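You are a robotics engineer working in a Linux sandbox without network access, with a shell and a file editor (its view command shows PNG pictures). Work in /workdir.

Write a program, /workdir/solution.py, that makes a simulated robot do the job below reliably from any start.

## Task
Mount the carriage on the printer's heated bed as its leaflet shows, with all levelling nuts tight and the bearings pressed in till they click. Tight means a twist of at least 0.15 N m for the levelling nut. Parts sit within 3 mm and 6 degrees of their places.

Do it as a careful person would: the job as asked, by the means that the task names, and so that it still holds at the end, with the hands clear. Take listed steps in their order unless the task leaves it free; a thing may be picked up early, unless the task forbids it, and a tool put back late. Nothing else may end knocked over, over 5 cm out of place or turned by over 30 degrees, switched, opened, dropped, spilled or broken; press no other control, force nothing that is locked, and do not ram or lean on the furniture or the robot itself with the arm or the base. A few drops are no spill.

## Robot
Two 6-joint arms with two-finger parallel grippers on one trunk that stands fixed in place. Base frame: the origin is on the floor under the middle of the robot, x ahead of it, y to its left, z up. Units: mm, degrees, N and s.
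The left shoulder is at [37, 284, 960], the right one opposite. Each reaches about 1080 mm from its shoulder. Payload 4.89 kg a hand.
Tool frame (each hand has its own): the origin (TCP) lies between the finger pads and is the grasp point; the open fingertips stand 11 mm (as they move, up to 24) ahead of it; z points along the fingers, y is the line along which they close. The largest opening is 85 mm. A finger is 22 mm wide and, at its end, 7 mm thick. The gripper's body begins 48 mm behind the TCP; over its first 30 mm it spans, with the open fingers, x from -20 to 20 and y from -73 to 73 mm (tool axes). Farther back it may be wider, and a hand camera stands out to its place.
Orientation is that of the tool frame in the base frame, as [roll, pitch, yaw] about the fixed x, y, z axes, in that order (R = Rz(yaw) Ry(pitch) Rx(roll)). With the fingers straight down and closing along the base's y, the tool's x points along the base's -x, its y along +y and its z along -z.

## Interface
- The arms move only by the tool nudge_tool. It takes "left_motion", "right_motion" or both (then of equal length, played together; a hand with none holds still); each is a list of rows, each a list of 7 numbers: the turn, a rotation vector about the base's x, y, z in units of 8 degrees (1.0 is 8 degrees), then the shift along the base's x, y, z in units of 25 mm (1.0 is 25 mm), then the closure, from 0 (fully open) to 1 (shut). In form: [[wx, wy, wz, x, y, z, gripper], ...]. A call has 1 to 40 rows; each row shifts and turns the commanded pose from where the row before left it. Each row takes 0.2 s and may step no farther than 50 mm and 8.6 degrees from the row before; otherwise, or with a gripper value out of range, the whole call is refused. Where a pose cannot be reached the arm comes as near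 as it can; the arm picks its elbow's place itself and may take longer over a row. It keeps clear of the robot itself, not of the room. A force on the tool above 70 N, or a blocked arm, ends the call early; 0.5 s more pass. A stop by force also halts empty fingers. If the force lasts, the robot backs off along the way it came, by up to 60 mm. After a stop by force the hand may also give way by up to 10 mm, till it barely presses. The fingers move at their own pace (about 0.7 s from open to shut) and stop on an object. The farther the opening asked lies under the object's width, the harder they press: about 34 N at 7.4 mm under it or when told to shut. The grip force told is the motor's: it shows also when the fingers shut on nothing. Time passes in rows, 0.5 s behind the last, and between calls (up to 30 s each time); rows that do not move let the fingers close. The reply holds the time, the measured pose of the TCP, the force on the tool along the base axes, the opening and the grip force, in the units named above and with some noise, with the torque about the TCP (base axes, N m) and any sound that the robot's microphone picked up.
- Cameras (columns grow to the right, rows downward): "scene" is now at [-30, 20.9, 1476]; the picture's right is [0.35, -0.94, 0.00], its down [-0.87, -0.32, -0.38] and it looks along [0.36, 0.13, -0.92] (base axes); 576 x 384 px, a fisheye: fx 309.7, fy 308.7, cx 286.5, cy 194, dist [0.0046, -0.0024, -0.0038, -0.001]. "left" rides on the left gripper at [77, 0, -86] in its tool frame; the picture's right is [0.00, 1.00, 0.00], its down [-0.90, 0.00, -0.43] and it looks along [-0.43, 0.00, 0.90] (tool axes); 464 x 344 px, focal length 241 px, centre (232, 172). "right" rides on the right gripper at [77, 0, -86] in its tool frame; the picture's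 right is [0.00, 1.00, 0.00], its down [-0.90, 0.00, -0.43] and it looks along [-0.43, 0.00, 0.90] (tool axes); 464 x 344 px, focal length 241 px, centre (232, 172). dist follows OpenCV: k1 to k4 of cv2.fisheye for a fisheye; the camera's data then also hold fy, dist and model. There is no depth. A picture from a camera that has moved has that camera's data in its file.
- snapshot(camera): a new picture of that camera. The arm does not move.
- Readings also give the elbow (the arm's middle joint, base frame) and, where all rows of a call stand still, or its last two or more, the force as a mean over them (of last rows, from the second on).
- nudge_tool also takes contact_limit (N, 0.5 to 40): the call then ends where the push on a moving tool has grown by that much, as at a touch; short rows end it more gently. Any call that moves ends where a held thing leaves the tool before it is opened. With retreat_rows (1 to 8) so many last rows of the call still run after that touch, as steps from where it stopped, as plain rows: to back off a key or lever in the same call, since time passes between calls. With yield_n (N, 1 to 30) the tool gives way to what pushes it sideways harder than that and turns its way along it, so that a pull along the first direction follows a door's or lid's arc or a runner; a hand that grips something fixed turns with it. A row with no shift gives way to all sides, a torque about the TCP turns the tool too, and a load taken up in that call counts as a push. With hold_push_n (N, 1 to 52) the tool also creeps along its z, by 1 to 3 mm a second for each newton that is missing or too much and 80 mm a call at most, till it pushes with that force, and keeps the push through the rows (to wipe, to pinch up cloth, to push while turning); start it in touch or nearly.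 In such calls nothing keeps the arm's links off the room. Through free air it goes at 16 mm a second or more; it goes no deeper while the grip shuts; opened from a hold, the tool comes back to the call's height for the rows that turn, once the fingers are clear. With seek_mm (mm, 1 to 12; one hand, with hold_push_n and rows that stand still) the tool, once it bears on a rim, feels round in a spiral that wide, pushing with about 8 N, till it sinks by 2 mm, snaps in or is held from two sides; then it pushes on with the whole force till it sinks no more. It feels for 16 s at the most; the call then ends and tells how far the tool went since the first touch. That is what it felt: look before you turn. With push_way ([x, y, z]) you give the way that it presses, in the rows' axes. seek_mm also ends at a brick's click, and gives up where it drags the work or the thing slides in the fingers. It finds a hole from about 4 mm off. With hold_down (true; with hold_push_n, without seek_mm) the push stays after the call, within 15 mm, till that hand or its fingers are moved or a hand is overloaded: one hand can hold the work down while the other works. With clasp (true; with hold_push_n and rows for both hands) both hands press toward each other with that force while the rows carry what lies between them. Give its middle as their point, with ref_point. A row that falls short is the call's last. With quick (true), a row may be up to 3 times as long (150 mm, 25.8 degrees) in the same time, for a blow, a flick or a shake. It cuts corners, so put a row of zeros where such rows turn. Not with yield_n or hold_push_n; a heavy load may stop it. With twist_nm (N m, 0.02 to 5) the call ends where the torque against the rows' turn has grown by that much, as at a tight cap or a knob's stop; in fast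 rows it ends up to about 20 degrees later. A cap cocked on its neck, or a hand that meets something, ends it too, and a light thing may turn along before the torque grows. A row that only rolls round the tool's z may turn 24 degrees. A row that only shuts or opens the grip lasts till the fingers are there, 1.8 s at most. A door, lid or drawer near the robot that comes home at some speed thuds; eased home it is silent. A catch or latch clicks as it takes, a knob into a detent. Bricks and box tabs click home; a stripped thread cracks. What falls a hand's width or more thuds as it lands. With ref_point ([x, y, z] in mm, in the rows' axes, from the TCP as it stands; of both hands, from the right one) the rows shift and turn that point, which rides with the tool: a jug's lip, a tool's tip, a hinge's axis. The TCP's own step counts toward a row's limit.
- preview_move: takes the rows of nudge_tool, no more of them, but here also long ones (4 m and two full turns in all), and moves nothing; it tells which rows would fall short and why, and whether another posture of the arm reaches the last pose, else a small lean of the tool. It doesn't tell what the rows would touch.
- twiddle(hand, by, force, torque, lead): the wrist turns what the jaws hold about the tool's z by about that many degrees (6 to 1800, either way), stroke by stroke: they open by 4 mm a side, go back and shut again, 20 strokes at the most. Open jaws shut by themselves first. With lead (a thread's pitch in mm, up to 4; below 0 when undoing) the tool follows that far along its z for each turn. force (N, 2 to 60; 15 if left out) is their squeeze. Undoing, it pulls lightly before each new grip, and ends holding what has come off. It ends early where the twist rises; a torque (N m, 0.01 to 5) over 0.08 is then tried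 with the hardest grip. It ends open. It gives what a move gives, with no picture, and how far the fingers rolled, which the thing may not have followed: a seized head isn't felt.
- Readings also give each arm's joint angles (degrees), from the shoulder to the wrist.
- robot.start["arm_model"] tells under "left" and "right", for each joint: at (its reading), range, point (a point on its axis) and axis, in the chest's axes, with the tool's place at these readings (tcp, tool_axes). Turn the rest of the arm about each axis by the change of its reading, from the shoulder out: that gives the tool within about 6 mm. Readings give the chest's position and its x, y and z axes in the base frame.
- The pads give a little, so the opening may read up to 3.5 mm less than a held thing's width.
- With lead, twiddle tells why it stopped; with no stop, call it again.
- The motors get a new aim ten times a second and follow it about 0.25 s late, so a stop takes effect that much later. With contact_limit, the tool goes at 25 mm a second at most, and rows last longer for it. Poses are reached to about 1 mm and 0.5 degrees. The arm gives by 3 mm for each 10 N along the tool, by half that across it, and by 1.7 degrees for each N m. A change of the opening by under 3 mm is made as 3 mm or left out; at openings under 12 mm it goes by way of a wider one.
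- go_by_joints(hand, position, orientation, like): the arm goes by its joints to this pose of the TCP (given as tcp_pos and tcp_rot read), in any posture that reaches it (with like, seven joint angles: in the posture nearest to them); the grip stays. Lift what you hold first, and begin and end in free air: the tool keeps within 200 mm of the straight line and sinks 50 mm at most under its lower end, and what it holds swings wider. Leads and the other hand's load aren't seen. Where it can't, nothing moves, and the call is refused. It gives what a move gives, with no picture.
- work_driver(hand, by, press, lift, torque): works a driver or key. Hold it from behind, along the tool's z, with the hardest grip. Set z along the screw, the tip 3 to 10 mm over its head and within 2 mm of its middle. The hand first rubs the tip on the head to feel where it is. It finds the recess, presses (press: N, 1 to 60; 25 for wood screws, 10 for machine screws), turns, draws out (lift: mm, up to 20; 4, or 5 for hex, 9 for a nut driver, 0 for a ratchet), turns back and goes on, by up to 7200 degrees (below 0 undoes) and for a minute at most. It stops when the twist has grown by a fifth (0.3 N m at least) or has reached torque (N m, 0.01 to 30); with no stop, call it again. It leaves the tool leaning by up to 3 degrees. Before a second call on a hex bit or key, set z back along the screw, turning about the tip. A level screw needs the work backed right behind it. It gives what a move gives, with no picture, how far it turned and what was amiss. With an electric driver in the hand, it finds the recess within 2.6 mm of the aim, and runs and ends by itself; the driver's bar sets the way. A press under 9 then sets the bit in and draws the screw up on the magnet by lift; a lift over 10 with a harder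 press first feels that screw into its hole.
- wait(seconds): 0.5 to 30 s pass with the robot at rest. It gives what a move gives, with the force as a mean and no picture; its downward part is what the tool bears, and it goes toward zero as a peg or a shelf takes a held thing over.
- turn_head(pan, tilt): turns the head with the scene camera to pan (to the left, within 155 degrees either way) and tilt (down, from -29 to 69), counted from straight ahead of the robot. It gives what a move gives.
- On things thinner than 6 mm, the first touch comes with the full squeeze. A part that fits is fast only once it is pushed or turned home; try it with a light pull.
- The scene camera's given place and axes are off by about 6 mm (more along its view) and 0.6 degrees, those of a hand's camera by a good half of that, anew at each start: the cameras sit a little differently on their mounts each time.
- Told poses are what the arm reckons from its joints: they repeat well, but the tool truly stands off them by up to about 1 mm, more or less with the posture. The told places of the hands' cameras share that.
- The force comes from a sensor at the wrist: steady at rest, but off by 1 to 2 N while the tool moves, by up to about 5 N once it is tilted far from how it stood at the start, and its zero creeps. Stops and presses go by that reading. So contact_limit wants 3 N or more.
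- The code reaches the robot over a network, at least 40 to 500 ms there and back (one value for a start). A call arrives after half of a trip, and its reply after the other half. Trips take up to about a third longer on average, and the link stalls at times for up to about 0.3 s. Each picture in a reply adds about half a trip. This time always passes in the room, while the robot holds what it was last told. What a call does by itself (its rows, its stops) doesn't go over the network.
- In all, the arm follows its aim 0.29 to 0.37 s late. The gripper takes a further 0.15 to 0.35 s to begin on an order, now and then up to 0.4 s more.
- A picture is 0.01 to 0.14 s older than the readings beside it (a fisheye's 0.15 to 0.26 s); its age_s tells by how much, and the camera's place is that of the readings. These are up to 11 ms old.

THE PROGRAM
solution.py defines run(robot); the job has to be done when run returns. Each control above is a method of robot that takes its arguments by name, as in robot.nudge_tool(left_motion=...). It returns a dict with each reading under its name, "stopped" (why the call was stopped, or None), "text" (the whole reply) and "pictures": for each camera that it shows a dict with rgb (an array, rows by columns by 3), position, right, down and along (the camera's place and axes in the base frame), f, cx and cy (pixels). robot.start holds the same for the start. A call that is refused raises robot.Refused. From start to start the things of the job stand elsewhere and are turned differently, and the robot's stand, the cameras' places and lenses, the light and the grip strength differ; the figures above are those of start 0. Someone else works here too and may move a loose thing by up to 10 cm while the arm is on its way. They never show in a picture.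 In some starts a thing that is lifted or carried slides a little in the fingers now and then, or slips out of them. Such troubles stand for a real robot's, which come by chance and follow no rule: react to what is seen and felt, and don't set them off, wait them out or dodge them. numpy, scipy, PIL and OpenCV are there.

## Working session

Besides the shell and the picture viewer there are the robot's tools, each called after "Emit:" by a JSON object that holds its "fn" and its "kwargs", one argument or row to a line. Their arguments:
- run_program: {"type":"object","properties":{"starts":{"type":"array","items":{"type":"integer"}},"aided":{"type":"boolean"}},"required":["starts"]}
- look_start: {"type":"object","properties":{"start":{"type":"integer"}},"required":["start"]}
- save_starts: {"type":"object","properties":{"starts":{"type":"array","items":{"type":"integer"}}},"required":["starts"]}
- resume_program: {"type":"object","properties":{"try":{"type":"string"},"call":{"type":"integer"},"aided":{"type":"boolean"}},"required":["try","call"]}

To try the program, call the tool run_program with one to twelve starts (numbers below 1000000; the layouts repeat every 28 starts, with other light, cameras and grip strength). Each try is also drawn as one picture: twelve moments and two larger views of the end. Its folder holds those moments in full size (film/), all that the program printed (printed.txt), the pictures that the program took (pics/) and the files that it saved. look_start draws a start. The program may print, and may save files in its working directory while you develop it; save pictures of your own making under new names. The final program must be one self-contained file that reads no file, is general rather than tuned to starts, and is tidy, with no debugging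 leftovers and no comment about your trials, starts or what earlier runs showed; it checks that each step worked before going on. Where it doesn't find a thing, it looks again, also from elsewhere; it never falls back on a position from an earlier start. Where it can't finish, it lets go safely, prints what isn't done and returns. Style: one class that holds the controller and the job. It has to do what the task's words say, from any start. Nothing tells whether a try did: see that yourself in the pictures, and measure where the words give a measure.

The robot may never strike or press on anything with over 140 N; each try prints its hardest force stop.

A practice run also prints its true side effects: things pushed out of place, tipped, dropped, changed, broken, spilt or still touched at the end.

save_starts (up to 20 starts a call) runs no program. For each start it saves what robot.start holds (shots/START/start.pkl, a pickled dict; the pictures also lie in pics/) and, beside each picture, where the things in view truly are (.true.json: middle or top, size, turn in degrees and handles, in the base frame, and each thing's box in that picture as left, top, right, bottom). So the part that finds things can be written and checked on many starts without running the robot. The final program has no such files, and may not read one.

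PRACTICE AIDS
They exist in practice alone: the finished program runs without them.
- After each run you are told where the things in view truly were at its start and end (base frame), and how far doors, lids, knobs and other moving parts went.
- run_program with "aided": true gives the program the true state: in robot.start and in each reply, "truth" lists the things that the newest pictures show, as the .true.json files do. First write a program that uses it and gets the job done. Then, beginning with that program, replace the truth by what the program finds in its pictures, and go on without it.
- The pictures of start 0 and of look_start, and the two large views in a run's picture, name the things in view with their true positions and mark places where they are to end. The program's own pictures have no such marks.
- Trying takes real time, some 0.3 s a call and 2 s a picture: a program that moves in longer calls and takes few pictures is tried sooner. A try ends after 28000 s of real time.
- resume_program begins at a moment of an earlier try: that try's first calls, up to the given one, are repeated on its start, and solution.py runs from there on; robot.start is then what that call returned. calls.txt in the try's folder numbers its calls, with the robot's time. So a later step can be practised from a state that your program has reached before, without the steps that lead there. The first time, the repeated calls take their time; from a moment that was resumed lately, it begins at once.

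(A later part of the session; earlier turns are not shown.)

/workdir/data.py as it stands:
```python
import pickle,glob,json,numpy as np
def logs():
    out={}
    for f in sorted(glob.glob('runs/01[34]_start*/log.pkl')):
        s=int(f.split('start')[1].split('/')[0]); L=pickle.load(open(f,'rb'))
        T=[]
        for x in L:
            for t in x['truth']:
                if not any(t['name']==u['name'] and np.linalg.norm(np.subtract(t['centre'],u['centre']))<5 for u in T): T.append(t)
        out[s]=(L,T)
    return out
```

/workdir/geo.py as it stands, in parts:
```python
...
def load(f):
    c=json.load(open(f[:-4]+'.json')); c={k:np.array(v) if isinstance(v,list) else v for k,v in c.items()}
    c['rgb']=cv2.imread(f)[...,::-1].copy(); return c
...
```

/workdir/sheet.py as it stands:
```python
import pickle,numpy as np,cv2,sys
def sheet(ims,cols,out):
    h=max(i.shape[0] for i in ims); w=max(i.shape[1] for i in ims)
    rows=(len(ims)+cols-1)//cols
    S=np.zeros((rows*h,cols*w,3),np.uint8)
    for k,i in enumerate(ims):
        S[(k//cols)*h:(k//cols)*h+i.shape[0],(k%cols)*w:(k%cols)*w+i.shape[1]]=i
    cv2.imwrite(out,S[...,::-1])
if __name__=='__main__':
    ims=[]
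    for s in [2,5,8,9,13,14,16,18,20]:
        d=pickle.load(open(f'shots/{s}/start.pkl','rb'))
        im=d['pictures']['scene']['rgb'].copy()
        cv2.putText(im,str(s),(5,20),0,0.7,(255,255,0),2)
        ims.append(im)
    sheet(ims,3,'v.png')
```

```bash
cd /workdir && ls runs/014_start28 runs/014_start28/pics | head -60; cat t2.py | head -60; python3 - <<'E'
import json,glob
print(json.dumps(json.load(open(glob.glob('shots/8/pics/*scene.true.json')[0])))[:2500])
E
tail -5 runs/012_start8/calls.txt | cut -c1-300
```

```text
runs/014_start28:
calls.txt
film
film.png
log.pkl
pics
printed.txt
solution.py

runs/014_start28/pics:
000_left.json
000_left.png
000_right.json
000_right.png
000_scene.json
000_scene.png
002_left.json
002_left.png
003_right.json
003_right.png
006_left.json
006_left.png
007_right.json
007_right.png
010_scene.json
010_scene.png
012_left.json
012_left.png
014_left.json
014_left.png
017_left.json
017_left.png
019_left.json
019_left.png
021_left.json
021_left.png
024_left.json
024_left.png
026_left.json
026_left.png
030_left.json
030_left.png
035_right.json
035_right.png
037_right.json
037_right.png
040_right.json
040_right.png
042_right.json
042_right.png
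045_right.json
045_right.png
049_right.json
049_right.png
051_right.json
051_right.png
055_right.json
055_right.png
057_right.json
057_right.png
import json,glob,numpy as np,cv2
from sheet import sheet
from data import logs
def truth(s):
    T=[]
    for f in glob.glob(f'shots/{s}/pics/*.true.json'):
        for t in json.load(open(f))['things']:
            if not any(t['name']==u['name'] and np.linalg.norm(np.subtract(t['centre'],u['centre']))<5 for u in T): T.append(t)
    return T
if __name__=='__main__':
  D=logs()
  ims=[]
  for s in range(28):
    T=truth(s)
    for k,(L,TT) in D.items():
        if k%28==s: T=TT
    im=np.full((330,420,3),255,np.uint8); sc=0.35
    P=lambda x,y:(int(210-y*sc),int(320-(x-280)*sc))
    for y in(420,-420): cv2.circle(im,P(60,y),int(905*sc),(200,200,255),1)
    cnt={}
    for t in T:
        c=t['centre']; n=t['name']; cnt[n]=cnt.get(n,0)+1
        col={'silicone spacer':(255,100,0),'levelling nut':(0,0,255),'linear bearing':(0,150,150)}.get(n)
        if col: cv2.circle(im,P(*c[:2]),int(t['size'][0]/2*sc+1),col,-1)
        elif t.get('size'):
            a=np.radians(t['yaw']); R=np.array([[np.cos(a),-np.sin(a)],[np.sin(a),np.cos(a)]])
            q=[P(*(c[:2]+R@(np.array(t['size'][:2])/2*k))) for k in([1,1],[1,-1],[-1,-1],[-1,1])]
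            cv2.polylines(im,[np.array(q)],True,(0,0,0) if n=='heated bed' else (0,160,0) if n=='bed carriage' else (150,150,150),1)
    cv2.putText(im,f"{s} {cnt.get('silicone spacer')}{cnt.get('levelling nut')}{cnt.get('linear bearing')}",(3,14),0,0.5,(0,0,0),1)
    cv2.rectangle(im,(0,0),(419,329),(0,0,0),1)
    ims.append(im)
  sheet(ims[:16],4,'v.png'); sheet(ims[16:],4,'v1.png')
{"time_s": 0.0, "things": [{"name": "heated bed", "centre": [640.0, -67.0, 759.0], "size": [200.0, 180.0, 39.0], "yaw": -45.0, "tilt": 0, "foot_top_z": [740.0, 779.0], "box": [319, 254, 404, 322]}, {"name": "bed carriage", "centre": [493.0, 83.0, 763.0], "size": [182.0, 152.0, 22.0], "yaw": 40.0, "tilt": 0, "foot_top_z": [752.0, 774.0], "box": [270, 283, 348, 349]}, {"name": "silicone spacer", "centre": [348.0, 9.0, 749.0], "size": [16.0, 16.0, 18.0], "yaw": -5.0, "tilt": 0, "foot_top_z": [740.0, 758.0], "box": [320, 359, 328, 367]}, {"name": "silicone spacer", "centre": [333.0, 51.0, 749.0], "size": [16.0, 16.0, 18.0], "yaw": -41.0, "tilt": 0, "foot_top_z": [740.0, 758.0], "box": [304, 361, 310, 369]}, {"name": "silicone spacer", "centre": [382.0, -13.0, 749.0], "size": [16.0, 16.0, 18.0], "yaw": -145.0, "tilt": 0, "foot_top_z": [740.0, 758.0], "box": [330, 349, 337, 358]}, {"name": "silicone spacer", "centre": [351.0, 104.0, 749.0], "size": [16.0, 16.0, 18.0], "yaw": 90.0, "tilt": 0, "foot_top_z": [740.0, 758.0], "box": [285, 351, 292, 360]}, {"name": "levelling nut", "centre": [550.0, -194.0, 747.0], "size": [34.0, 34.0, 14.0], "yaw": 61.0, "tilt": 0, "foot_top_z": [740.0, 754.0], "box": [393, 306, 406, 318]}, {"name": "linear bearing", "centre": [767.0, -1.0, 747.0], "size": [24.0, 15.0, 15.0], "yaw": -85.0, "tilt": 0, "foot_top_z": [740.0, 755.0]}, {"name": "levelling nut", "centre": [712.0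, -271.0, 747.0], "size": [34.0, 34.0, 14.0], "yaw": 164.0, "tilt": 0, "foot_top_z": [740.0, 754.0], "box": [416, 271, 426, 280]}, {"name": "linear bearing", "centre": [623.0, -235.0, 747.0], "size": [24.0, 15.0, 15.0], "yaw": -125.0, "tilt": 0, "foot_top_z": [740.0, 755.0]}, {"name": "levelling nut", "centre": [727.0, -352.0, 747.0], "size": [34.0, 34.0, 14.0], "yaw": 73.0, "tilt": 0, "foot_top_z": [740.0, 754.0], "box": [436, 269, 447, 279]}, {"name": "linear bearing", "centre": [649.0, -290.0, 747.0], "size": [24.0, 15.0, 15.0], "yaw": -72.0, "tilt": 0, "foot_top_z": [740.0, 755.0]}, {"name": "levelling nut", "centre": [940.0, -129.0, 747.0], "size": [34.0, 34.0, 14.0], "yaw": 116.0, "tilt": 0, "foot_top_z": [740.0, 754.0], "box": [376, 223, 385, 231]}, {"name": "linear bearing", "centre": [494.0, -116.0, 747.0], "size": [24.0, 15.0, 15.0], "yaw": -27.0, "tilt": 0, "foot_top_z": [740.0, 755.0], "box": [370, 320, 379, 330]}, {"name": "printer bed leaflet", "centre": [793.0, 183.0, 873.0], "size": [420.0, 193.0, 265.0], "yaw": -52.0, "tilt": 0, "foot_top_z": [740.0
186 303.3 s nudge_tool
187 306.3 s nudge_tool
188 307.7 s nudge_tool
189 309.0 s nudge_tool
190 309.1 s snapshot
```

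View /workdir/start0/pics/000_scene.png

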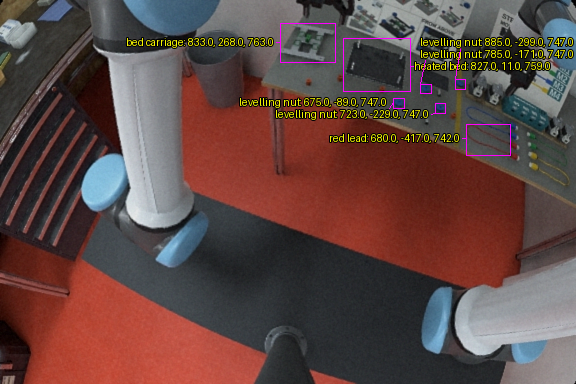

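```bash
cd /workdir && python3 t2.py
```

```text
(no output)
```

View /workdir/v.png

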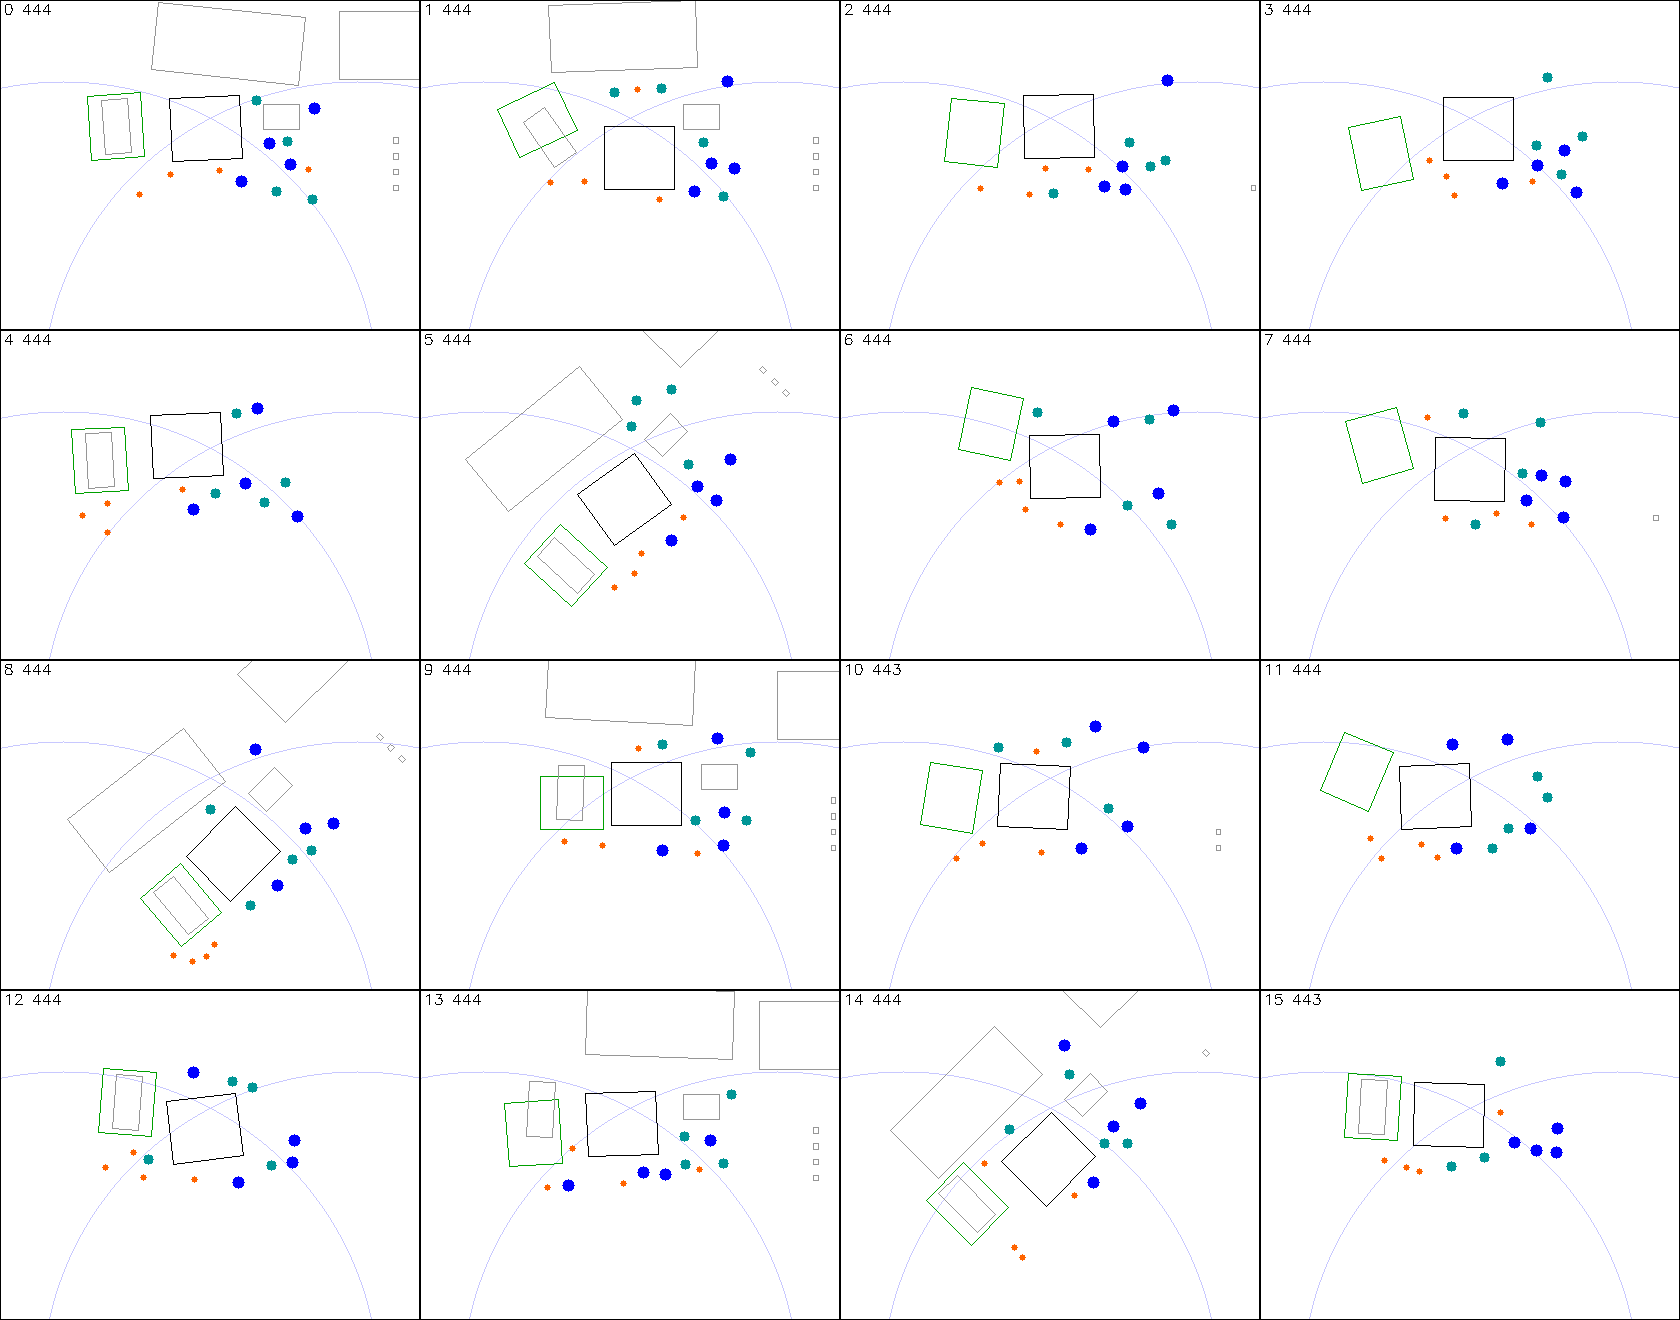

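View /workdir/v1.png

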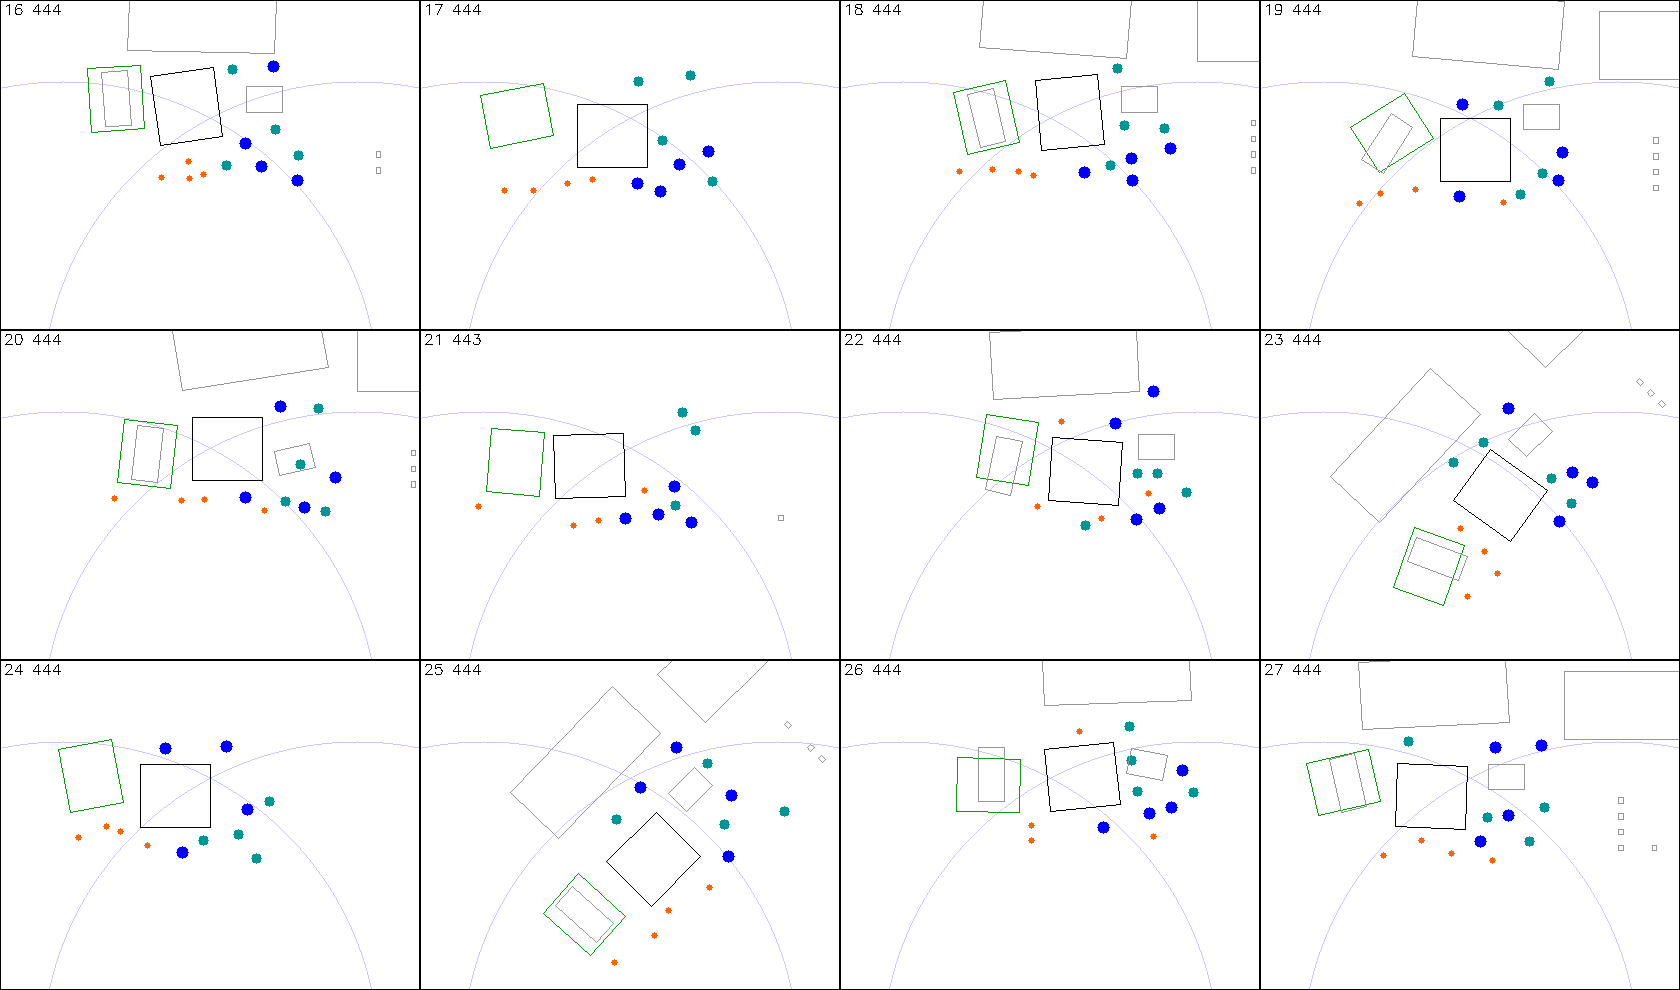

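```bash
cd /workdir && for r in 012_start8 015_start8; do echo "== $r"; sed -n '/^def run/,$p' runs/$r/solution.py; grep -v '^ *$' runs/$r/printed.txt | cut -c1-190 | tail -42; done
```

```text
== 012_start8
def run(robot):
    t0=time.time()
    c=C(robot); h='right'
    c.move(h,[600,-150,950],DOWN); c.snap(h)
    n=c.get('levelling nut'); 
    def raw(rows,**k):
        c.last=robot.nudge_tool(right_motion=rows,**k); c.cmd[h]=c.pose(h); print('r%.0f'%(time.time()-t0),end=' ')
    sc,p=(655.3,-170),n[0]['centre']
    c.move(h,[p[0],p[1],860],DOWN,w=48); c.z(h,790); c.z(h,768,step=10)
    c.move(h,w=26)
    c.z(h,850); c.move(h,[sc[0],sc[1],850],Rz(100)@DOWN); c.move(h,None,Rz(178)@DOWN); c.z(h,811)
    g=c.grip[h]
    raw([[0,0,0,0,0,0,g]]*8,hold_push_n=5); c.pr('push',h)
    for i in range(10):
        raw([[0,0,-24/8,0,0,0,g]]*14,twist_nm=0.1); c.pr('turn',h)
        if c.last['stopped']: break
        raw([[0,0,0,0,0,-.7/25,.5]]*3+[[0,0,24/8,0,0,0,.5]]*14+[[0,0,0,0,0,0,g]]*3); c.pr('back',h)
    c.snap(h); print(c.get('levelling nut')[0], c.get('heated bed')[0]['centre'], c.get('heated bed')[0]['yaw'])
    raw([[0,0,0,0,0,0,.5]]*3+[[0,0,24/8,0,0,0,.5]]*4+[[0,0,0,0,0,0,g]]*3); c.pr('back',h)
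    for i in range(8):
        raw([[0,0,-3/8,0,0,0,g]]*3); c.pr('slow',h)
        if abs(c.last[h+'_wrist_torque'][2])>0.4: break
    c.snap(h); print(c.get('levelling nut')[0], c.get('heated bed')[0]['centre'], c.get('heated bed')[0]['yaw'])
    c.move(h,w=48); c.z(h,860); 
    c.move(h,None,DOWN); c.snap(h)
    car=c.get('bed carriage')[0]; print(car)
    bs=c.get('linear bearing'); print([(b['centre'],b['yaw']) for b in bs])
    for b,(lx,ly),ax in zip([[623,-235,-125],[649,-290,-72],[494,-116,-27]],[(27,-32),(-27,-32),(-27,32)],[0,1.2,-2]):
        yaw=(b[2]+180)%180-90
        c.move(h,[b[0],b[1],850],Rz(yaw)@DOWN,w=38); c.z(h,790); c.z(h,769,step=10); c.snap(h)
        c.move(h,w=16); c.pr('grip',h); c.snap(h)
        t=np.array(car['centre'])+Rz(car['yaw'])@[lx+ax,ly,0]
        c.z(h,850); c.move(h,[t[0],t[1],850],Rz(car['yaw']+90)@DOWN); c.snap(h); c.z(h,812); c.snap(h)
        c.z(h,790,step=2,contact_limit=4); c.pr('touch',h); c.snap(h); c.show('linear bearing')
        g=c.grip[h]
        for F in (8,16,28):
            raw([[0,0,0,0,0,0,g]]*5,hold_push_n=F); c.pr('push%d'%F,h)
        c.snap(h); c.move(h,w=32); c.z(h,860); c.snap(h); c.show('linear bearing')
    car=c.get('bed carriage')[0]
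    c.move(h,[car['centre'][0],car['centre'][1],850],Rz(car['yaw'])@DOWN,w=30); c.z(h,796,step=10); c.move(h,w=0)
    c.move(h,c.cmd[h][0]+[-20,-80,0],step=8);c.pr('drag',h); c.move(h,w=30); c.z(h,900); c.snap(h)
r61 turn 172.5 [654.9, -170.8, 795.2] [-180.0, 0.2, 21.9] F [0.1, -0.1, -0.3] T [0.02, 0.04, 0.02] w 33.9 35.5 |  []
r72 back 179.2 [654.9, -170.8, 793.2] [179.9, 0.2, -2.3] F [1.0, 0.1, 0.0] T [-0.08, 0.15, 0.02] w 33.3 35.0 |  []
r84 turn 182.7 [654.9, -170.7, 792.6] [-179.8, 0.1, 21.9] F [-0.4, 0.4, 0.1] T [-0.01, -0.05, 0.02] w 33.3 34.9 |  []
r96 back 189.6 [654.8, -170.8, 791.1] [-179.9, -0.1, -1.9] F [-0.1, -0.1, -0.5] T [0.05, 0.01, -0.02] w 33.3 35.0 |  []
r112 turn 195.0 [655.2, -170.5, 791.2] [179.9, 0.1, 21.8] F [0.3, 0.6, -0.6] T [0.03, 0.05, 0.02] w 32.8 34.4 |  []
r124 back 201.9 [655.4, -170.5, 790.2] [179.9, 0.2, -2.1] F [-0.4, -0.3, 2.5] T [0.02, 0.02, 0.0] w 33.6 35.4 |  []
r135 turn 204.7 [655.3, -170.5, 789.9] [179.8, 0.1, 140.8] F [0.9, -0.6, 1.0] T [0.02, 0.06, 0.02] w 33.6 34.9 | stopped in row 11 (right hand): the torque grew by the amount asked; the comm
{'name': 'levelling nut', 'centre': [656.0, -171.0, 775.0], 'size': [34.0, 34.0, 14.0], 'yaw': 119.0, 'tilt': 0, 'foot_top_z': [768.0, 782.0]} [644.0, -68.0, 759.0] -44.0
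r143 back 209.0 [655.4, -170.5, 790.0] [179.7, 0.1, -121.3] F [0.1, -0.5, 0.0] T [0.06, 0.02, 0.01] w 33.9 35.5 |  []
r148 slow 210.4 [655.4, -170.5, 790.0] [179.7, 0.1, -130.2] F [0.2, -0.3, 0.0] T [0.03, 0.03, 0.02] w 33.9 35.4 |  []
r152 slow 211.8 [655.4, -170.5, 790.0] [179.7, 0.1, -139.2] F [0.5, -0.4, 0.2] T [0.04, 0.06, 0.03] w 33.9 34.8 |  []
r155 slow 213.2 [655.4, -170.6, 790.0] [179.7, 0.1, -148.2] F [-0.2, -0.3, 0.0] T [0.05, -0.02, 0.03] w 33.9 34.9 |  []
r159 slow 214.6 [655.4, -170.6, 790.0] [179.7, 0.1, -157.1] F [0.3, -0.1, 0.0] T [0.0, 0.06, 0.01] w 33.9 35.0 |  []
r163 slow 216.0 [655.4, -170.6, 789.9] [179.7, 0.1, -166.3] F [0.5, 0.5, -0.4] T [-0.07, 0.09, 0.02] w 33.9 35.2 |  []
r167 slow 217.3 [655.4, -170.6, 789.9] [179.7, 0.1, -175.0] F [0.2, 0.4, 0.0] T [-0.06, 0.03, 0.02] w 33.9 34.7 |  []
r170 slow 218.7 [655.3, -170.6, 789.9] [179.7, 0.1, 175.7] F [0.5, 0.4, -0.3] T [-0.07, 0.06, 0.03] w 33.9 34.7 |  []
r173 slow 220.1 [655.3, -170.6, 789.9] [179.7, 0.1, 166.7] F [0.1, 0.0, 0.0] T [-0.01, -0.01, 0.03] w 33.9 35.0 |  []
{'name': 'levelling nut', 'centre': [656.0, -171.0, 775.0], 'size': [34.0, 34.0, 14.0], 'yaw': 48.0, 'tilt': 0, 'foot_top_z': [768.0, 782.0]} [644.0, -68.0, 759.0] -44.0
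{'name': 'bed carriage', 'centre': [643.0, -67.0, 774.0], 'size': [182.0, 152.0, 22.0], 'yaw': -44.0, 'tilt': 0, 'foot_top_z': [763.0, 785.0]}
[([767.0, -1.0, 747.0], -85.0), ([623.0, -235.0, 747.0], -125.0), ([649.0, -290.0, 747.0], -72.0), ([494.0, -116.0, 747.0], -27.0)]
grip 231.0 [622.9, -235.3, 768.9] [-179.9, 0.1, 145.1] F [-0.4, 0.0, 0.7] T [0.01, -0.04, 0.01] w 24.0 35.0 |  []
touch 239.5 [640.3, -108.4, 795.5] [-180.0, 0.0, -134.1] F [0.5, -0.3, 0.7] T [0.05, 0.06, 0.02] w 24.0 35.3 | stopped in row 11 (right hand): the force on the tool changed by as much as was
linear bearing [([767.0, -1.0, 747.0], -85.0, 0), ([640.0, -109.0, 774.0], -45.0, 1), ([494.0, -116.0, 747.0], -27.0, 0)]
r219 push8 241.4 [640.4, -108.3, 795.5] [-179.8, 0.0, -134.2] F [-1.5, -0.9, 7.2] T [-0.01, 0.05, 0.0] w 24.0 35.6 |  []
r226 push16 243.2 [640.6, -108.2, 795.4] [-179.8, 0.0, -134.1] F [-3.4, -1.8, 15.9] T [-0.01, 0.15, 0.02] w 24.0 35.2 |  []
r233 push28 244.9 [641.0, -108.0, 793.7] [-179.8, 0.2, -134.3] F [-3.8, -1.7, 26.7] T [-0.07, 0.2, -0.04] w 24.0 35.8 | heard: snap ['heard: snap']
linear bearing [([767.0, -1.0, 747.0], -85.0, 0), ([641.0, -109.0, 775.0], -44.0, 1), ([494.0, -116.0, 747.0], -27.0, 0)]
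grip 256.3 [649.2, -290.7, 769.4] [180.0, -0.2, -161.8] F [0.7, -0.7, 0.3] T [0.1, 0.09, 0.01] w 24.0 35.3 |  []
touch 263.5 [602.3, -72.5, 799.5] [179.8, -0.3, -133.7] F [0.1, -0.2, 0.7] T [0.01, 0.02, 0.01] w 24.0 35.4 | stopped in row 9 (right hand): the force on the tool changed by as much as was a
linear bearing [([767.0, -1.0, 747.0], -85.0, 0), ([641.0, -109.0, 775.0], -44.0, 1), ([602.0, -73.0, 777.0], -44.0, 0), ([494.0, -116.0, 747.0], -27.0, 0)]
r282 push8 265.4 [602.4, -72.4, 799.5] [180.0, -0.3, -133.7] F [-2.2, -0.9, 8.9] T [-0.07, 0.03, -0.01] w 24.0 35.2 |  []
r290 push16 267.2 [602.2, -72.2, 798.5] [-179.9, -0.3, -133.8] F [-3.8, -1.0, 15.2] T [-0.14, 0.05, -0.04] w 24.0 36.2 |  []
r298 push28 269.0 [602.4, -71.6, 795.5] [-179.8, 0.0, -133.7] F [-6.3, 1.2, 24.4] T [-0.12, -0.07, -0.03] w 24.8 35.7 |  []
linear bearing [([767.0, -1.0, 747.0], -85.0, 0), ([641.0, -109.0, 775.0], -44.0, 1), ([602.0, -72.0, 776.0], -44.0, 8), ([494.0, -116.0, 747.0], -27.0, 0)]
grip 279.9 [494.3, -116.1, 768.8] [179.7, 0.0, -116.9] F [0.3, -0.3, 0.0] T [0.04, 0.04, 0.01] w 24.0 35.2 |  []
touch 286.9 [644.3, -24.5, 798.4] [179.5, 0.0, -133.8] F [0.6, 0.3, 0.5] T [-0.04, 0.06, 0.01] w 24.0 34.3 | stopped in row 9 (right hand): the force on the tool changed by as much as was as
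linear bearing [([767.0, -1.0, 747.0], -85.0, 0), ([641.0, -109.0, 775.0], -44.0, 1), ([602.0, -72.0, 776.0], -44.0, 8), ([645.0, -24.0, 777.0], -45.0, 1)]
r342 push8 288.8 [644.6, -24.4, 798.2] [179.4, 0.0, -133.7] F [-1.2, -0.7, 8.4] T [-0.02, 0.17, 0.03] w 24.0 34.8 |  []
r349 push16 290.6 [645.1, -24.5, 797.4] [179.3, 0.0, -133.7] F [-3.0, -1.8, 14.7] T [0.0, 0.28, 0.06] w 24.0 35.5 |  []
r356 push28 292.4 [646.0, -23.8, 793.9] [179.2, 0.3, -133.7] F [-2.0, -2.2, 23.9] T [0.25, 0.35, 0.05] w 24.8 35.3 |  []
linear bearing [([767.0, -1.0, 747.0], -85.0, 0), ([641.0, -108.0, 775.0], -45.0, 1), ([602.0, -72.0, 776.0], -44.0, 8), ([646.0, -24.0, 776.0], -44.0, 8)]
drag 306.3 [624.3, -146.7, 796.1] [-179.8, -0.6, 135.9] F [0.6, 2.5, 0.5] T [-0.15, 0.1, 0.15] w 14.1 36.1 |  []
== 015_start8
def run(robot):
    c=C(robot); h='right'
    c.grip[h]=1-44/85
    c.move(h,w=44,fix=False); c.move(h,fix=False)
    p=c.pose(h)[0]; p[2]=795
    c.cmd[h]=c.pose(h); c.move(h,p); c.pr('up',h)
    c.move(h,w=26,fix=False); c.move(h,fix=False); c.pr('shut',h)
    for k in range(26):
        c.last=robot.nudge_tool(right_motion=[[0,0,-12/8,0,0,0,c.grip[h]]]+[[0,0,0,0,0,0,c.grip[h]]]*2)
        l=c.last
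        r=robot.snapshot(camera=h); c.T=r['truth']
        n=min(c.get('levelling nut'),key=lambda x:np.linalg.norm(np.subtract(x['centre'],p)))
        b=c.get('heated bed')[0]
        print(k,l['right_tcp_pos'],l['right_tcp_rot'][2],l['right_force'],l['right_wrist_torque'],'nut',n['centre'],n['yaw'],'bed',b['centre'],b['yaw'],[x for x in l['text'].split('\n') if 'heard' in x])
        if abs(l['right_wrist_torque'][2])>0.6: break
    print(l['text'])
7 [655.7, -170.6, 795.0] -105.9 [-0.3, -0.3, -0.3] [0.05, 0.01, 0.01] nut [656.0, -170.0, 774.0] 15.0 bed [644.0, -67.0, 759.0] -44.0 []
8 [655.6, -170.5, 795.0] -117.9 [-0.7, -0.1, -0.6] [0.02, -0.02, 0.02] nut [656.0, -170.0, 774.0] 3.0 bed [644.0, -67.0, 759.0] -44.0 []
9 [656.1, -170.4, 795.0] -129.8 [1.7, 0.9, -0.3] [-0.06, 0.09, 0.0] nut [657.0, -170.0, 774.0] -9.0 bed [645.0, -67.0, 759.0] -44.0 []
10 [656.0, -170.3, 795.0] -142.1 [0.2, 0.4, 0.0] [-0.03, 0.05, 0.01] nut [657.0, -170.0, 774.0] -22.0 bed [645.0, -67.0, 759.0] -44.0 []
11 [655.9, -170.2, 794.9] -153.8 [0.0, -0.1, -0.6] [0.07, 0.04, 0.03] nut [657.0, -170.0, 774.0] -33.0 bed [645.0, -67.0, 759.0] -44.0 []
12 [655.8, -170.1, 794.9] -165.8 [-0.3, 0.3, -0.4] [0.02, -0.01, 0.0] nut [657.0, -170.0, 774.0] -45.0 bed [645.0, -67.0, 759.0] -44.0 []
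13 [655.8, -170.0, 794.9] -177.8 [0.5, 0.6, -0.1] [-0.02, 0.09, 0.02] nut [657.0, -170.0, 774.0] -57.0 bed [645.0, -67.0, 759.0] -44.0 []
14 [655.8, -170.1, 794.8] 169.9 [-0.5, 3.4, -0.3] [-0.12, -0.01, 0.01] nut [657.0, -170.0, 774.0] -70.0 bed [645.0, -67.0, 759.0] -44.0 []
15 [655.9, -170.0, 794.8] 157.9 [0.2, 0.5, 0.2] [0.01, 0.0, 0.01] nut [657.0, -170.0, 774.0] -82.0 bed [645.0, -67.0, 759.0] -44.0 []
16 [655.9, -170.1, 794.8] 145.9 [-0.3, 3.3, 0.0] [-0.09, 0.0, 0.03] nut [657.0, -171.0, 774.0] -94.0 bed [645.0, -68.0, 759.0] -44.0 []
17 [656.0, -170.0, 794.8] 134.2 [0.8, 0.7, -0.7] [-0.03, 0.05, 0.02] nut [657.0, -171.0, 774.0] -105.0 bed [645.0, -68.0, 759.0] -44.0 []
18 [656.2, -171.1, 794.8] 121.9 [-0.1, 0.4, -0.7] [0.06, 0.06, 0.0] nut [657.0, -172.0, 774.0] -118.0 bed [645.0, -69.0, 759.0] -44.0 []
19 [656.0, -171.0, 795.0] 109.9 [-0.1, 0.0, -1.4] [0.01, 0.01, 0.03] nut [657.0, -172.0, 774.0] -130.0 bed [645.0, -69.0, 760.0] -44.0 []
20 [656.0, -171.0, 794.8] 98.3 [-0.1, -0.4, -0.9] [0.08, -0.02, 0.06] nut [656.0, -172.0, 774.0] -141.0 bed [645.0, -69.0, 760.0] -44.0 []
21 [656.5, -170.9, 795.0] 86.2 [-0.8, -0.1, -0.7] [0.02, -0.04, 0.14] nut [657.0, -172.0, 774.0] -153.0 bed [645.0, -69.0, 760.0] -44.0 []
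22 [656.1, -170.9, 794.8] 74.2 [-1.2, 0.2, -1.1] [0.0, 0.02, 0.24] nut [656.0, -172.0, 774.0] -165.0 bed [645.0, -68.0, 760.0] -44.0 []
23 [656.1, -171.0, 795.1] 62.3 [-0.5, 0.5, -0.9] [0.0, 0.01, 0.14] nut [656.0, -172.0, 774.0] -177.0 bed [657.0, -68.0, 760.0] -51.0 []
24 [656.0, -170.8, 795.1] 50.3 [-2.0, -0.5, 0.0] [0.04, -0.21, 0.23] nut [656.0, -171.0, 774.0] 171.0 bed [675.0, -70.0, 760.0] -61.0 []
25 [655.9, -170.7, 795.4] 38.2 [-0.8, 0.4, -1.3] [0.01, 0.05, 0.22] nut [656.0, -171.0, 775.0] 159.0 bed [694.0, -75.0, 760.0] -72.0 []
time: 284.4
left_tcp_pos: [500.6, 299.6, 949.2]
left_tcp_rot: [180.0, -0.2, -179.9]
left_force: [-0.8, -0.1, -0.2]
left_mean force: [-0.9, 0.1, -0.22]
left_wrist_torque: [-0.01, -0.12, -0.03]
left_grip_width: 30.4
left_finger_force: 0.1
left_joint angles: [-1.7, -0.5, 0.0, 120.1, 119.4, 90.0, -1.7]
left_elbow: [57.0, 412.8, 1385.0]
right_tcp_pos: [655.9, -170.7, 795.4]
right_tcp_rot: [179.8, 0.0, 38.2]
right_force: [-0.8, 0.4, -1.3]
right_mean force: [-0.73, 0.33, -1.28]
right_wrist_torque: [0.01, 0.05, 0.22]
right_grip_width: 33.9
right_finger_force: 35.1
right_joint angles: [10.8, 35.5, 0.0, 97.9, 133.4, 90.2, 152.6]
right_elbow: [301.1, -366.9, 1305.9]
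right joints allow a turn about the tool's z of: [20.0, -320.0]
chest position: [0.2, 0.0, 959.9]
chest axes: [[1.0, 0.0, -0.0001], [0.0, 1.0, 0.0], [0.0001, 0.0, 1.0]]
head pan, tilt: [13.0, 34.9]
```

```bash
cd /workdir && sed -n '/^def run/,$p' runs/017_start44/solution.py; cat reach.py | head -50; grep -l "def ik" runs/*/solution.py *.py
```

```text
def run(robot):
    c=C(robot); h='left'
    def bed():
        c.snap('left'); b=c.get('heated bed')[0]; return np.array(b['centre'])*[1,1,0],b['yaw']
    def st(tag):
        B,y=bed(); l=c.last
        print(tag,l['time'],l['left_tcp_pos'],l['left_force'],l['left_wrist_torque'],l['left_grip_width'],l['right_tcp_pos'],l['right_force'],l['right_grip_width'],B,y,l['stopped'])
    def screws():
        B,y=bed(); s=sorted([B+Rz(y)@[i*80,j*65,0] for i in(1,-1) for j in(1,-1)],key=lambda p:p[0])[:2]
        return sorted(s,key=lambda p:-p[1])
    c.move('right',[380,-400,1020],DOWN)
    c.move(h,[780,50,1020],DOWN,w=30)
    s=screws()[0]
    c.move(h,s+[0,0,830],Rz(-90)@DOWN); c.z(h,785); c.move(h,w=0); c.move(h); st('pinch')
    c.move(h,s+[-30,0,785],step=4); st('pull')
    c.move(h,s+[0,0,785],step=4); st('push')
    c.move(h,w=30); c.z(h,850)
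    s=screws()
    c.move(h,s[0]+[0,0,830]); c.z(h,785)
    c.move('right',s[1]+[0,0,830],Rz(90)@DOWN,w=30); c.z('right',785); st('two')
    c.last=robot.nudge_tool(left_motion=[[0]*6+[1]]*2,right_motion=[[0]*6+[1]]*2); st('shut')
    c.last=robot.nudge_tool(left_motion=[[0,0,0,-.2,0,0,1]]*6,right_motion=[[0,0,0,-.2,0,0,1]]*6); st('pull2')
    c.last=robot.nudge_tool(left_motion=[[0,0,0,0,-.2,0,1]]*6,right_motion=[[0,0,0,0,-.2,0,1]]*6); st('pull2')
    print(c.last['text'].split('head pan')[1])
import json,numpy as np
B={'L':np.array([60,420]),'R':np.array([60,-420])}
def d(p): return tuple(int(np.linalg.norm(np.array(p[:2])-b)) for b in B.values())
for s in range(28):
    t=json.load(open(f'shots/{s}/pics/000_scene.true.json'))['things']
    g=lambda n:[x for x in t if x['name']==n]
    b=g('heated bed')[0]; a=np.radians(b['yaw']); R=np.array([[np.cos(a),-np.sin(a)],[np.sin(a),np.cos(a)]])
    sc=[np.array(b['centre'][:2])+R@[i*80,j*65] for i in(1,-1) for j in(1,-1)]
    print(s,'screws',sorted(min(d(p)) for p in sc),'bed',d(b['centre']),'car',d(g('bed carriage')[0]['centre']),'sp',sorted(min(d(x['centre'])) for x in g('silicone spacer')),'nut',sorted(min(d(x['centre'])) for x in g('levelling nut')),'br',sorted(min(d(x['centre'])) for x in g('linear bearing')), set(x.get('tilt') for x in t))
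runs/013_start41/solution.py
runs/013_start42/solution.py
runs/013_start44/solution.py
runs/013_start48/solution.py
runs/014_start28/solution.py
runs/014_start29/solution.py
runs/014_start33/solution.py
runs/014_start36/solution.py
runs/014_start37/solution.py
runs/014_start46/solution.py
runs/014_start47/solution.py
runs/014_start50/solution.py
runs/014_start51/solution.py
runs/014_start53/solution.py
runs/014_start54/solution.py
runs/014_start55/solution.py
```

```bash
cd /workdir && sed -n '/^def ik/,$p' runs/014_start28/solution.py; grep -h "" runs/018_start28/printed.txt | tail -18 | cut -c1-200; cat t8.py | head -70
```

```text
def ik(h,p,R):
    base=np.array([60,420 if h=='left' else -420,960.]); side=-134 if h=='left' else 134
    W=np.array(p)-242*R[:,2]-base
    phi=np.arctan2(W[1],W[0])-np.arcsin(side/np.hypot(W[0],W[1]))
    u=np.array([np.cos(phi),np.sin(phi),0]); n=np.array([-u[1],u[0],0])
    a=np.cross(R[:,2],n); a/=np.linalg.norm(a)
    W1=W-100*a
    return np.hypot(W1@u,W1[2]),np.degrees(phi)
def run(robot):
    c=C(robot); log=[]
    def snap(h,tag):
        r=robot.snapshot(camera=h); c.T=r['truth']; 
        log.append(dict(tag=tag,hand=h,pic=r['pictures'][h],truth=c.T,pose=c.pose(h) if h!='scene' else None,w=c.last.get(h+'_grip_width')))
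    def both(pl,pr):
        d={'left':np.array(pl)-c.cmd['left'][0],'right':np.array(pr)-c.cmd['right'][0]}
        n=int(max(np.linalg.norm(v) for v in d.values())/48)+1
        c.last=robot.nudge_tool(**{h+'_motion':[[0,0,0,*(v/n/25),0]]*n for h,v in d.items()})
        for h in d: c.cmd[h]=(c.cmd[h][0]+d[h],c.cmd[h][1])
    def go(h,p,R,w=None):
        p=np.array(p,float); b=np.array([60,420 if h=='left' else -420,p[2]])
        while ik(h,p,R)[0]>805: p-=5*(p-b)/np.linalg.norm(p-b)
        c.move(h,p,R,step=48,turn=8.5,w=w)
    both([430,230,1090],[430,-230,1090]); snap('left','A'); snap('right','A')
    both([680,170,1090],[700,-260,1090]); snap('left','B'); snap('right','B')
    both([380,400,1020],[380,-400,1020])
    c.last=robot.turn_head(pan=0,tilt=45); snap('scene','S')
    T=c.T; bed=c.get('heated bed')[0]; car=c.get('bed carriage')[0]
    B=np.array(bed['centre'])*[1,1,0]; ty=45 if B[0]<725 else 0
    for h,dys in (('left',(280,20)),('right',(-290,))):
        for dy in dys:
            for dx in ((-150,70) if dy!=20 else (70,-150)):
                go(h,B+Rz(ty)@[dx+40,dy,0]+[0,0,930],Rz(ty)@DOWN,85); snap(h,'fine')
        phi=ik(h,B+[0,0,900],DOWN)[1]
        for yaw in (-80,0,80):
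            go(h,B+[0,0,900],Rz(phi+yaw)@DOWN); snap(h,'cal')
        go(h,c.cmd[h][0],Rz(phi)@DOWN)
        for x in T:
            if x['name'] in('linear bearing','levelling nut','silicone spacer','bed carriage'):
                p=np.array(x['centre'])*[1,1,0]+[0,0,850]
                mine=(p[1]>B[1]-40)==(h=='left')
                if not mine or (x['name'][:3] in ('lev','sil') and (p[0]+p[1])%3): continue
                y=ik(h,p,DOWN)[1]
                if x['name'][:3] in('lin','bed'): y+=(x['yaw']+(90 if x['name'][0]=='l' else 0)-y+90)%180-90
                go(h,p,Rz(y)@DOWN,45); snap(h,x['name'])
        go(h,[380,400 if h=='left' else -400,1020],DOWN)
    pickle.dump(log,open('log.pkl','wb'))
l 0.6 [1. 0.] [0.3 0.1] [ 0.3 -0.1] [-0.3  0.3] [-0.1  0.2] [-0.6 -0.4] [-0.9 -0.3] [-0.9 -0.3] [-180.0, 0.0, -180.0]
l 1.0 [-0.3  0.5] [0.1 0.4] [-0.3 -0.2] [ 0.5 -0.4] [-0.8 -0.1] [ 0.6 -0.1] [ 0.5 -0. ] [ 0.5 -0. ] [-180.0, 0.0, -180.0]
l 0.6 [ 0.3 -0. ] [0.5 0.1] [0.2 0.1] [ 0.4 -0. ] [-0.7  0.2] [0.3 0.2] [0.4 0.1] [0.4 0.1] [-180.0, 0.0, -180.0]
l 1.0 [-0.4  0.9] [ 0.4 -0.2] [-0.4  0.3] [0.  0.1] [ 0.  -0.1] [0.2 0.1] [0.2 0.3] [0.3 0.3] [-180.0, 0.0, -180.0]
l 0.6 [-0.6 -0.2] [-0.3  0.9] [ 0.1 -0.3] [ 0.1 -0.4] [0.4 0.1] [0.5 0.2] [0.4 0.1] [ 0.4 -0. ] [-180.0, 0.0, -180.0]
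l 1.0 [ 0.2 -0.2] [ 0.1 -0. ] [ 0.4 -0.3] [-0.9  0.2] [ 0.9 -0.5] [0.2 0.7] [0.1 0.9] [0.1 0.9] [-180.0, 0.0, -180.0]
l 0.6 [ 0.1 -0.4] [-0.  -0.2] [0.2 0.3] [-0.   0.1] [-0.2  0.2] [-0.   0.2] [-0.   0.3] [-0.1  0.3] [-180.0, 0.0, -180.0]
l 1.0 [0.3 0.2] [ 0.1 -0.1] [0.2 0.2] [-0.2  0.2] [ 0.1 -0.7] [-0.1 -0.2] [-0.  -0.1] [-0.1  0. ] [-180.0, 0.0, -180.0]
r 0.6 [-0.3 -0.9] [0.3 0.2] [0.4 0.1] [0.2 0.2] [-0.1  0.4] [-0.4 -0.8] [-0.3 -0.6] [-0.3 -0.6] [-180.0, 0.0, -180.0]
r 1.0 [ 0.3 -0.4] [-0.6  0.1] [ 0.3 -0.3] [-0.7  0.2] [ 0.4 -0.1] [ 0.3 -0.2] [ 0.3 -0.2] [ 0.3 -0.2] [-180.0, 0.0, -180.0]
r 0.6 [-0.3  0.2] [ 0.2 -0.2] [ 0.2 -0. ] [0.3 0.2] [ 0.  -0.8] [-0.2  0.5] [-0.5  0.4] [-0.5  0.4] [180.0, 0.3, -180.0]
r 1.0 [0.5 0.4] [-0.5 -0.4] [-0.2  0.1] [-0.2  0.1] [ 0.3 -0.1] [0.1 0. ] [ 0.4 -0.2] [ 0.4 -0.2] [180.0, 0.3, -180.0]
r 0.6 [-0.6 -0.5] [-0.2  0. ] [ 0.8 -0.2] [ 0.4 -0.3] [-0.1 -0.2] [0.4 0.7] [0.4 0.3] [0.4 0.4] [180.0, 0.3, -180.0]
r 1.0 [-0.3  0.6] [-0.2 -0.6] [0.4 0.6] [-0.2 -0.6] [0.  0.4] [-0.1 -0.1] [-0.1 -0.3] [-0.1 -0.3] [-180.0, 0.3, -180.0]
r 0.6 [ 0.6 -0.6] [ 0.9 -0.7] [0.1 0.8] [-0.3  0.3] [ 0.2 -0. ] [0.3 0.1] [-0.1  0.2] [-0.2  0.2] [-180.0, 0.3, -180.0]
r 1.0 [-0.1 -0.5] [0.3 0.2] [-0.5  0.5] [ 0.1 -0.9] [ 0.3 -0.2] [-0.4  0.1] [-0.3  0.1] [-0.2  0.1] [-180.0, 0.3, -180.0]
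from vt import *
from sheet import sheet
D=logs(); ims=[]; ims2=[]
J={}
for s,(L,T) in list(D.items()):
    j=ready(s,L,T); J[s]=(j.mount,j.bed)
    tr=[t for t in T if t['name']=='linear bearing']
    for v in views(j,L,['linear bearing']):
        t=min(tr,key=lambda t:gap(t['centre'],v.tool[:3,3])); u=j.project(v,np.array(t['centre'])).round().astype(int)
        ims.append(cv2.resize(np.pad(v.rgb,((40,40),(40,40),(0,0)))[u[1]+8:u[1]+72,u[0]+8:u[0]+72].astype(np.uint8),None,fx=3,fy=3,interpolation=cv2.INTER_CUBIC))
    vs=views(j,L,['fine','cal','B'])
    m=np.dstack([j.from_above(vs,lambda v:v.rgb[...,k],748.)[0] for k in range(3)])
    for t in tr:
        a,b=j.cell(t['centre']); ims2.append(cv2.resize(m[a-20:a+21,b-20:b+21].astype(np.uint8),None,fx=4,fy=4,interpolation=cv2.INTER_CUBIC))
sheet(ims,10,'v.png'); sheet(ims2,12,'v1.png')
```

```bash
cd /workdir && python3 t8.py
```

```text
(no output)
```

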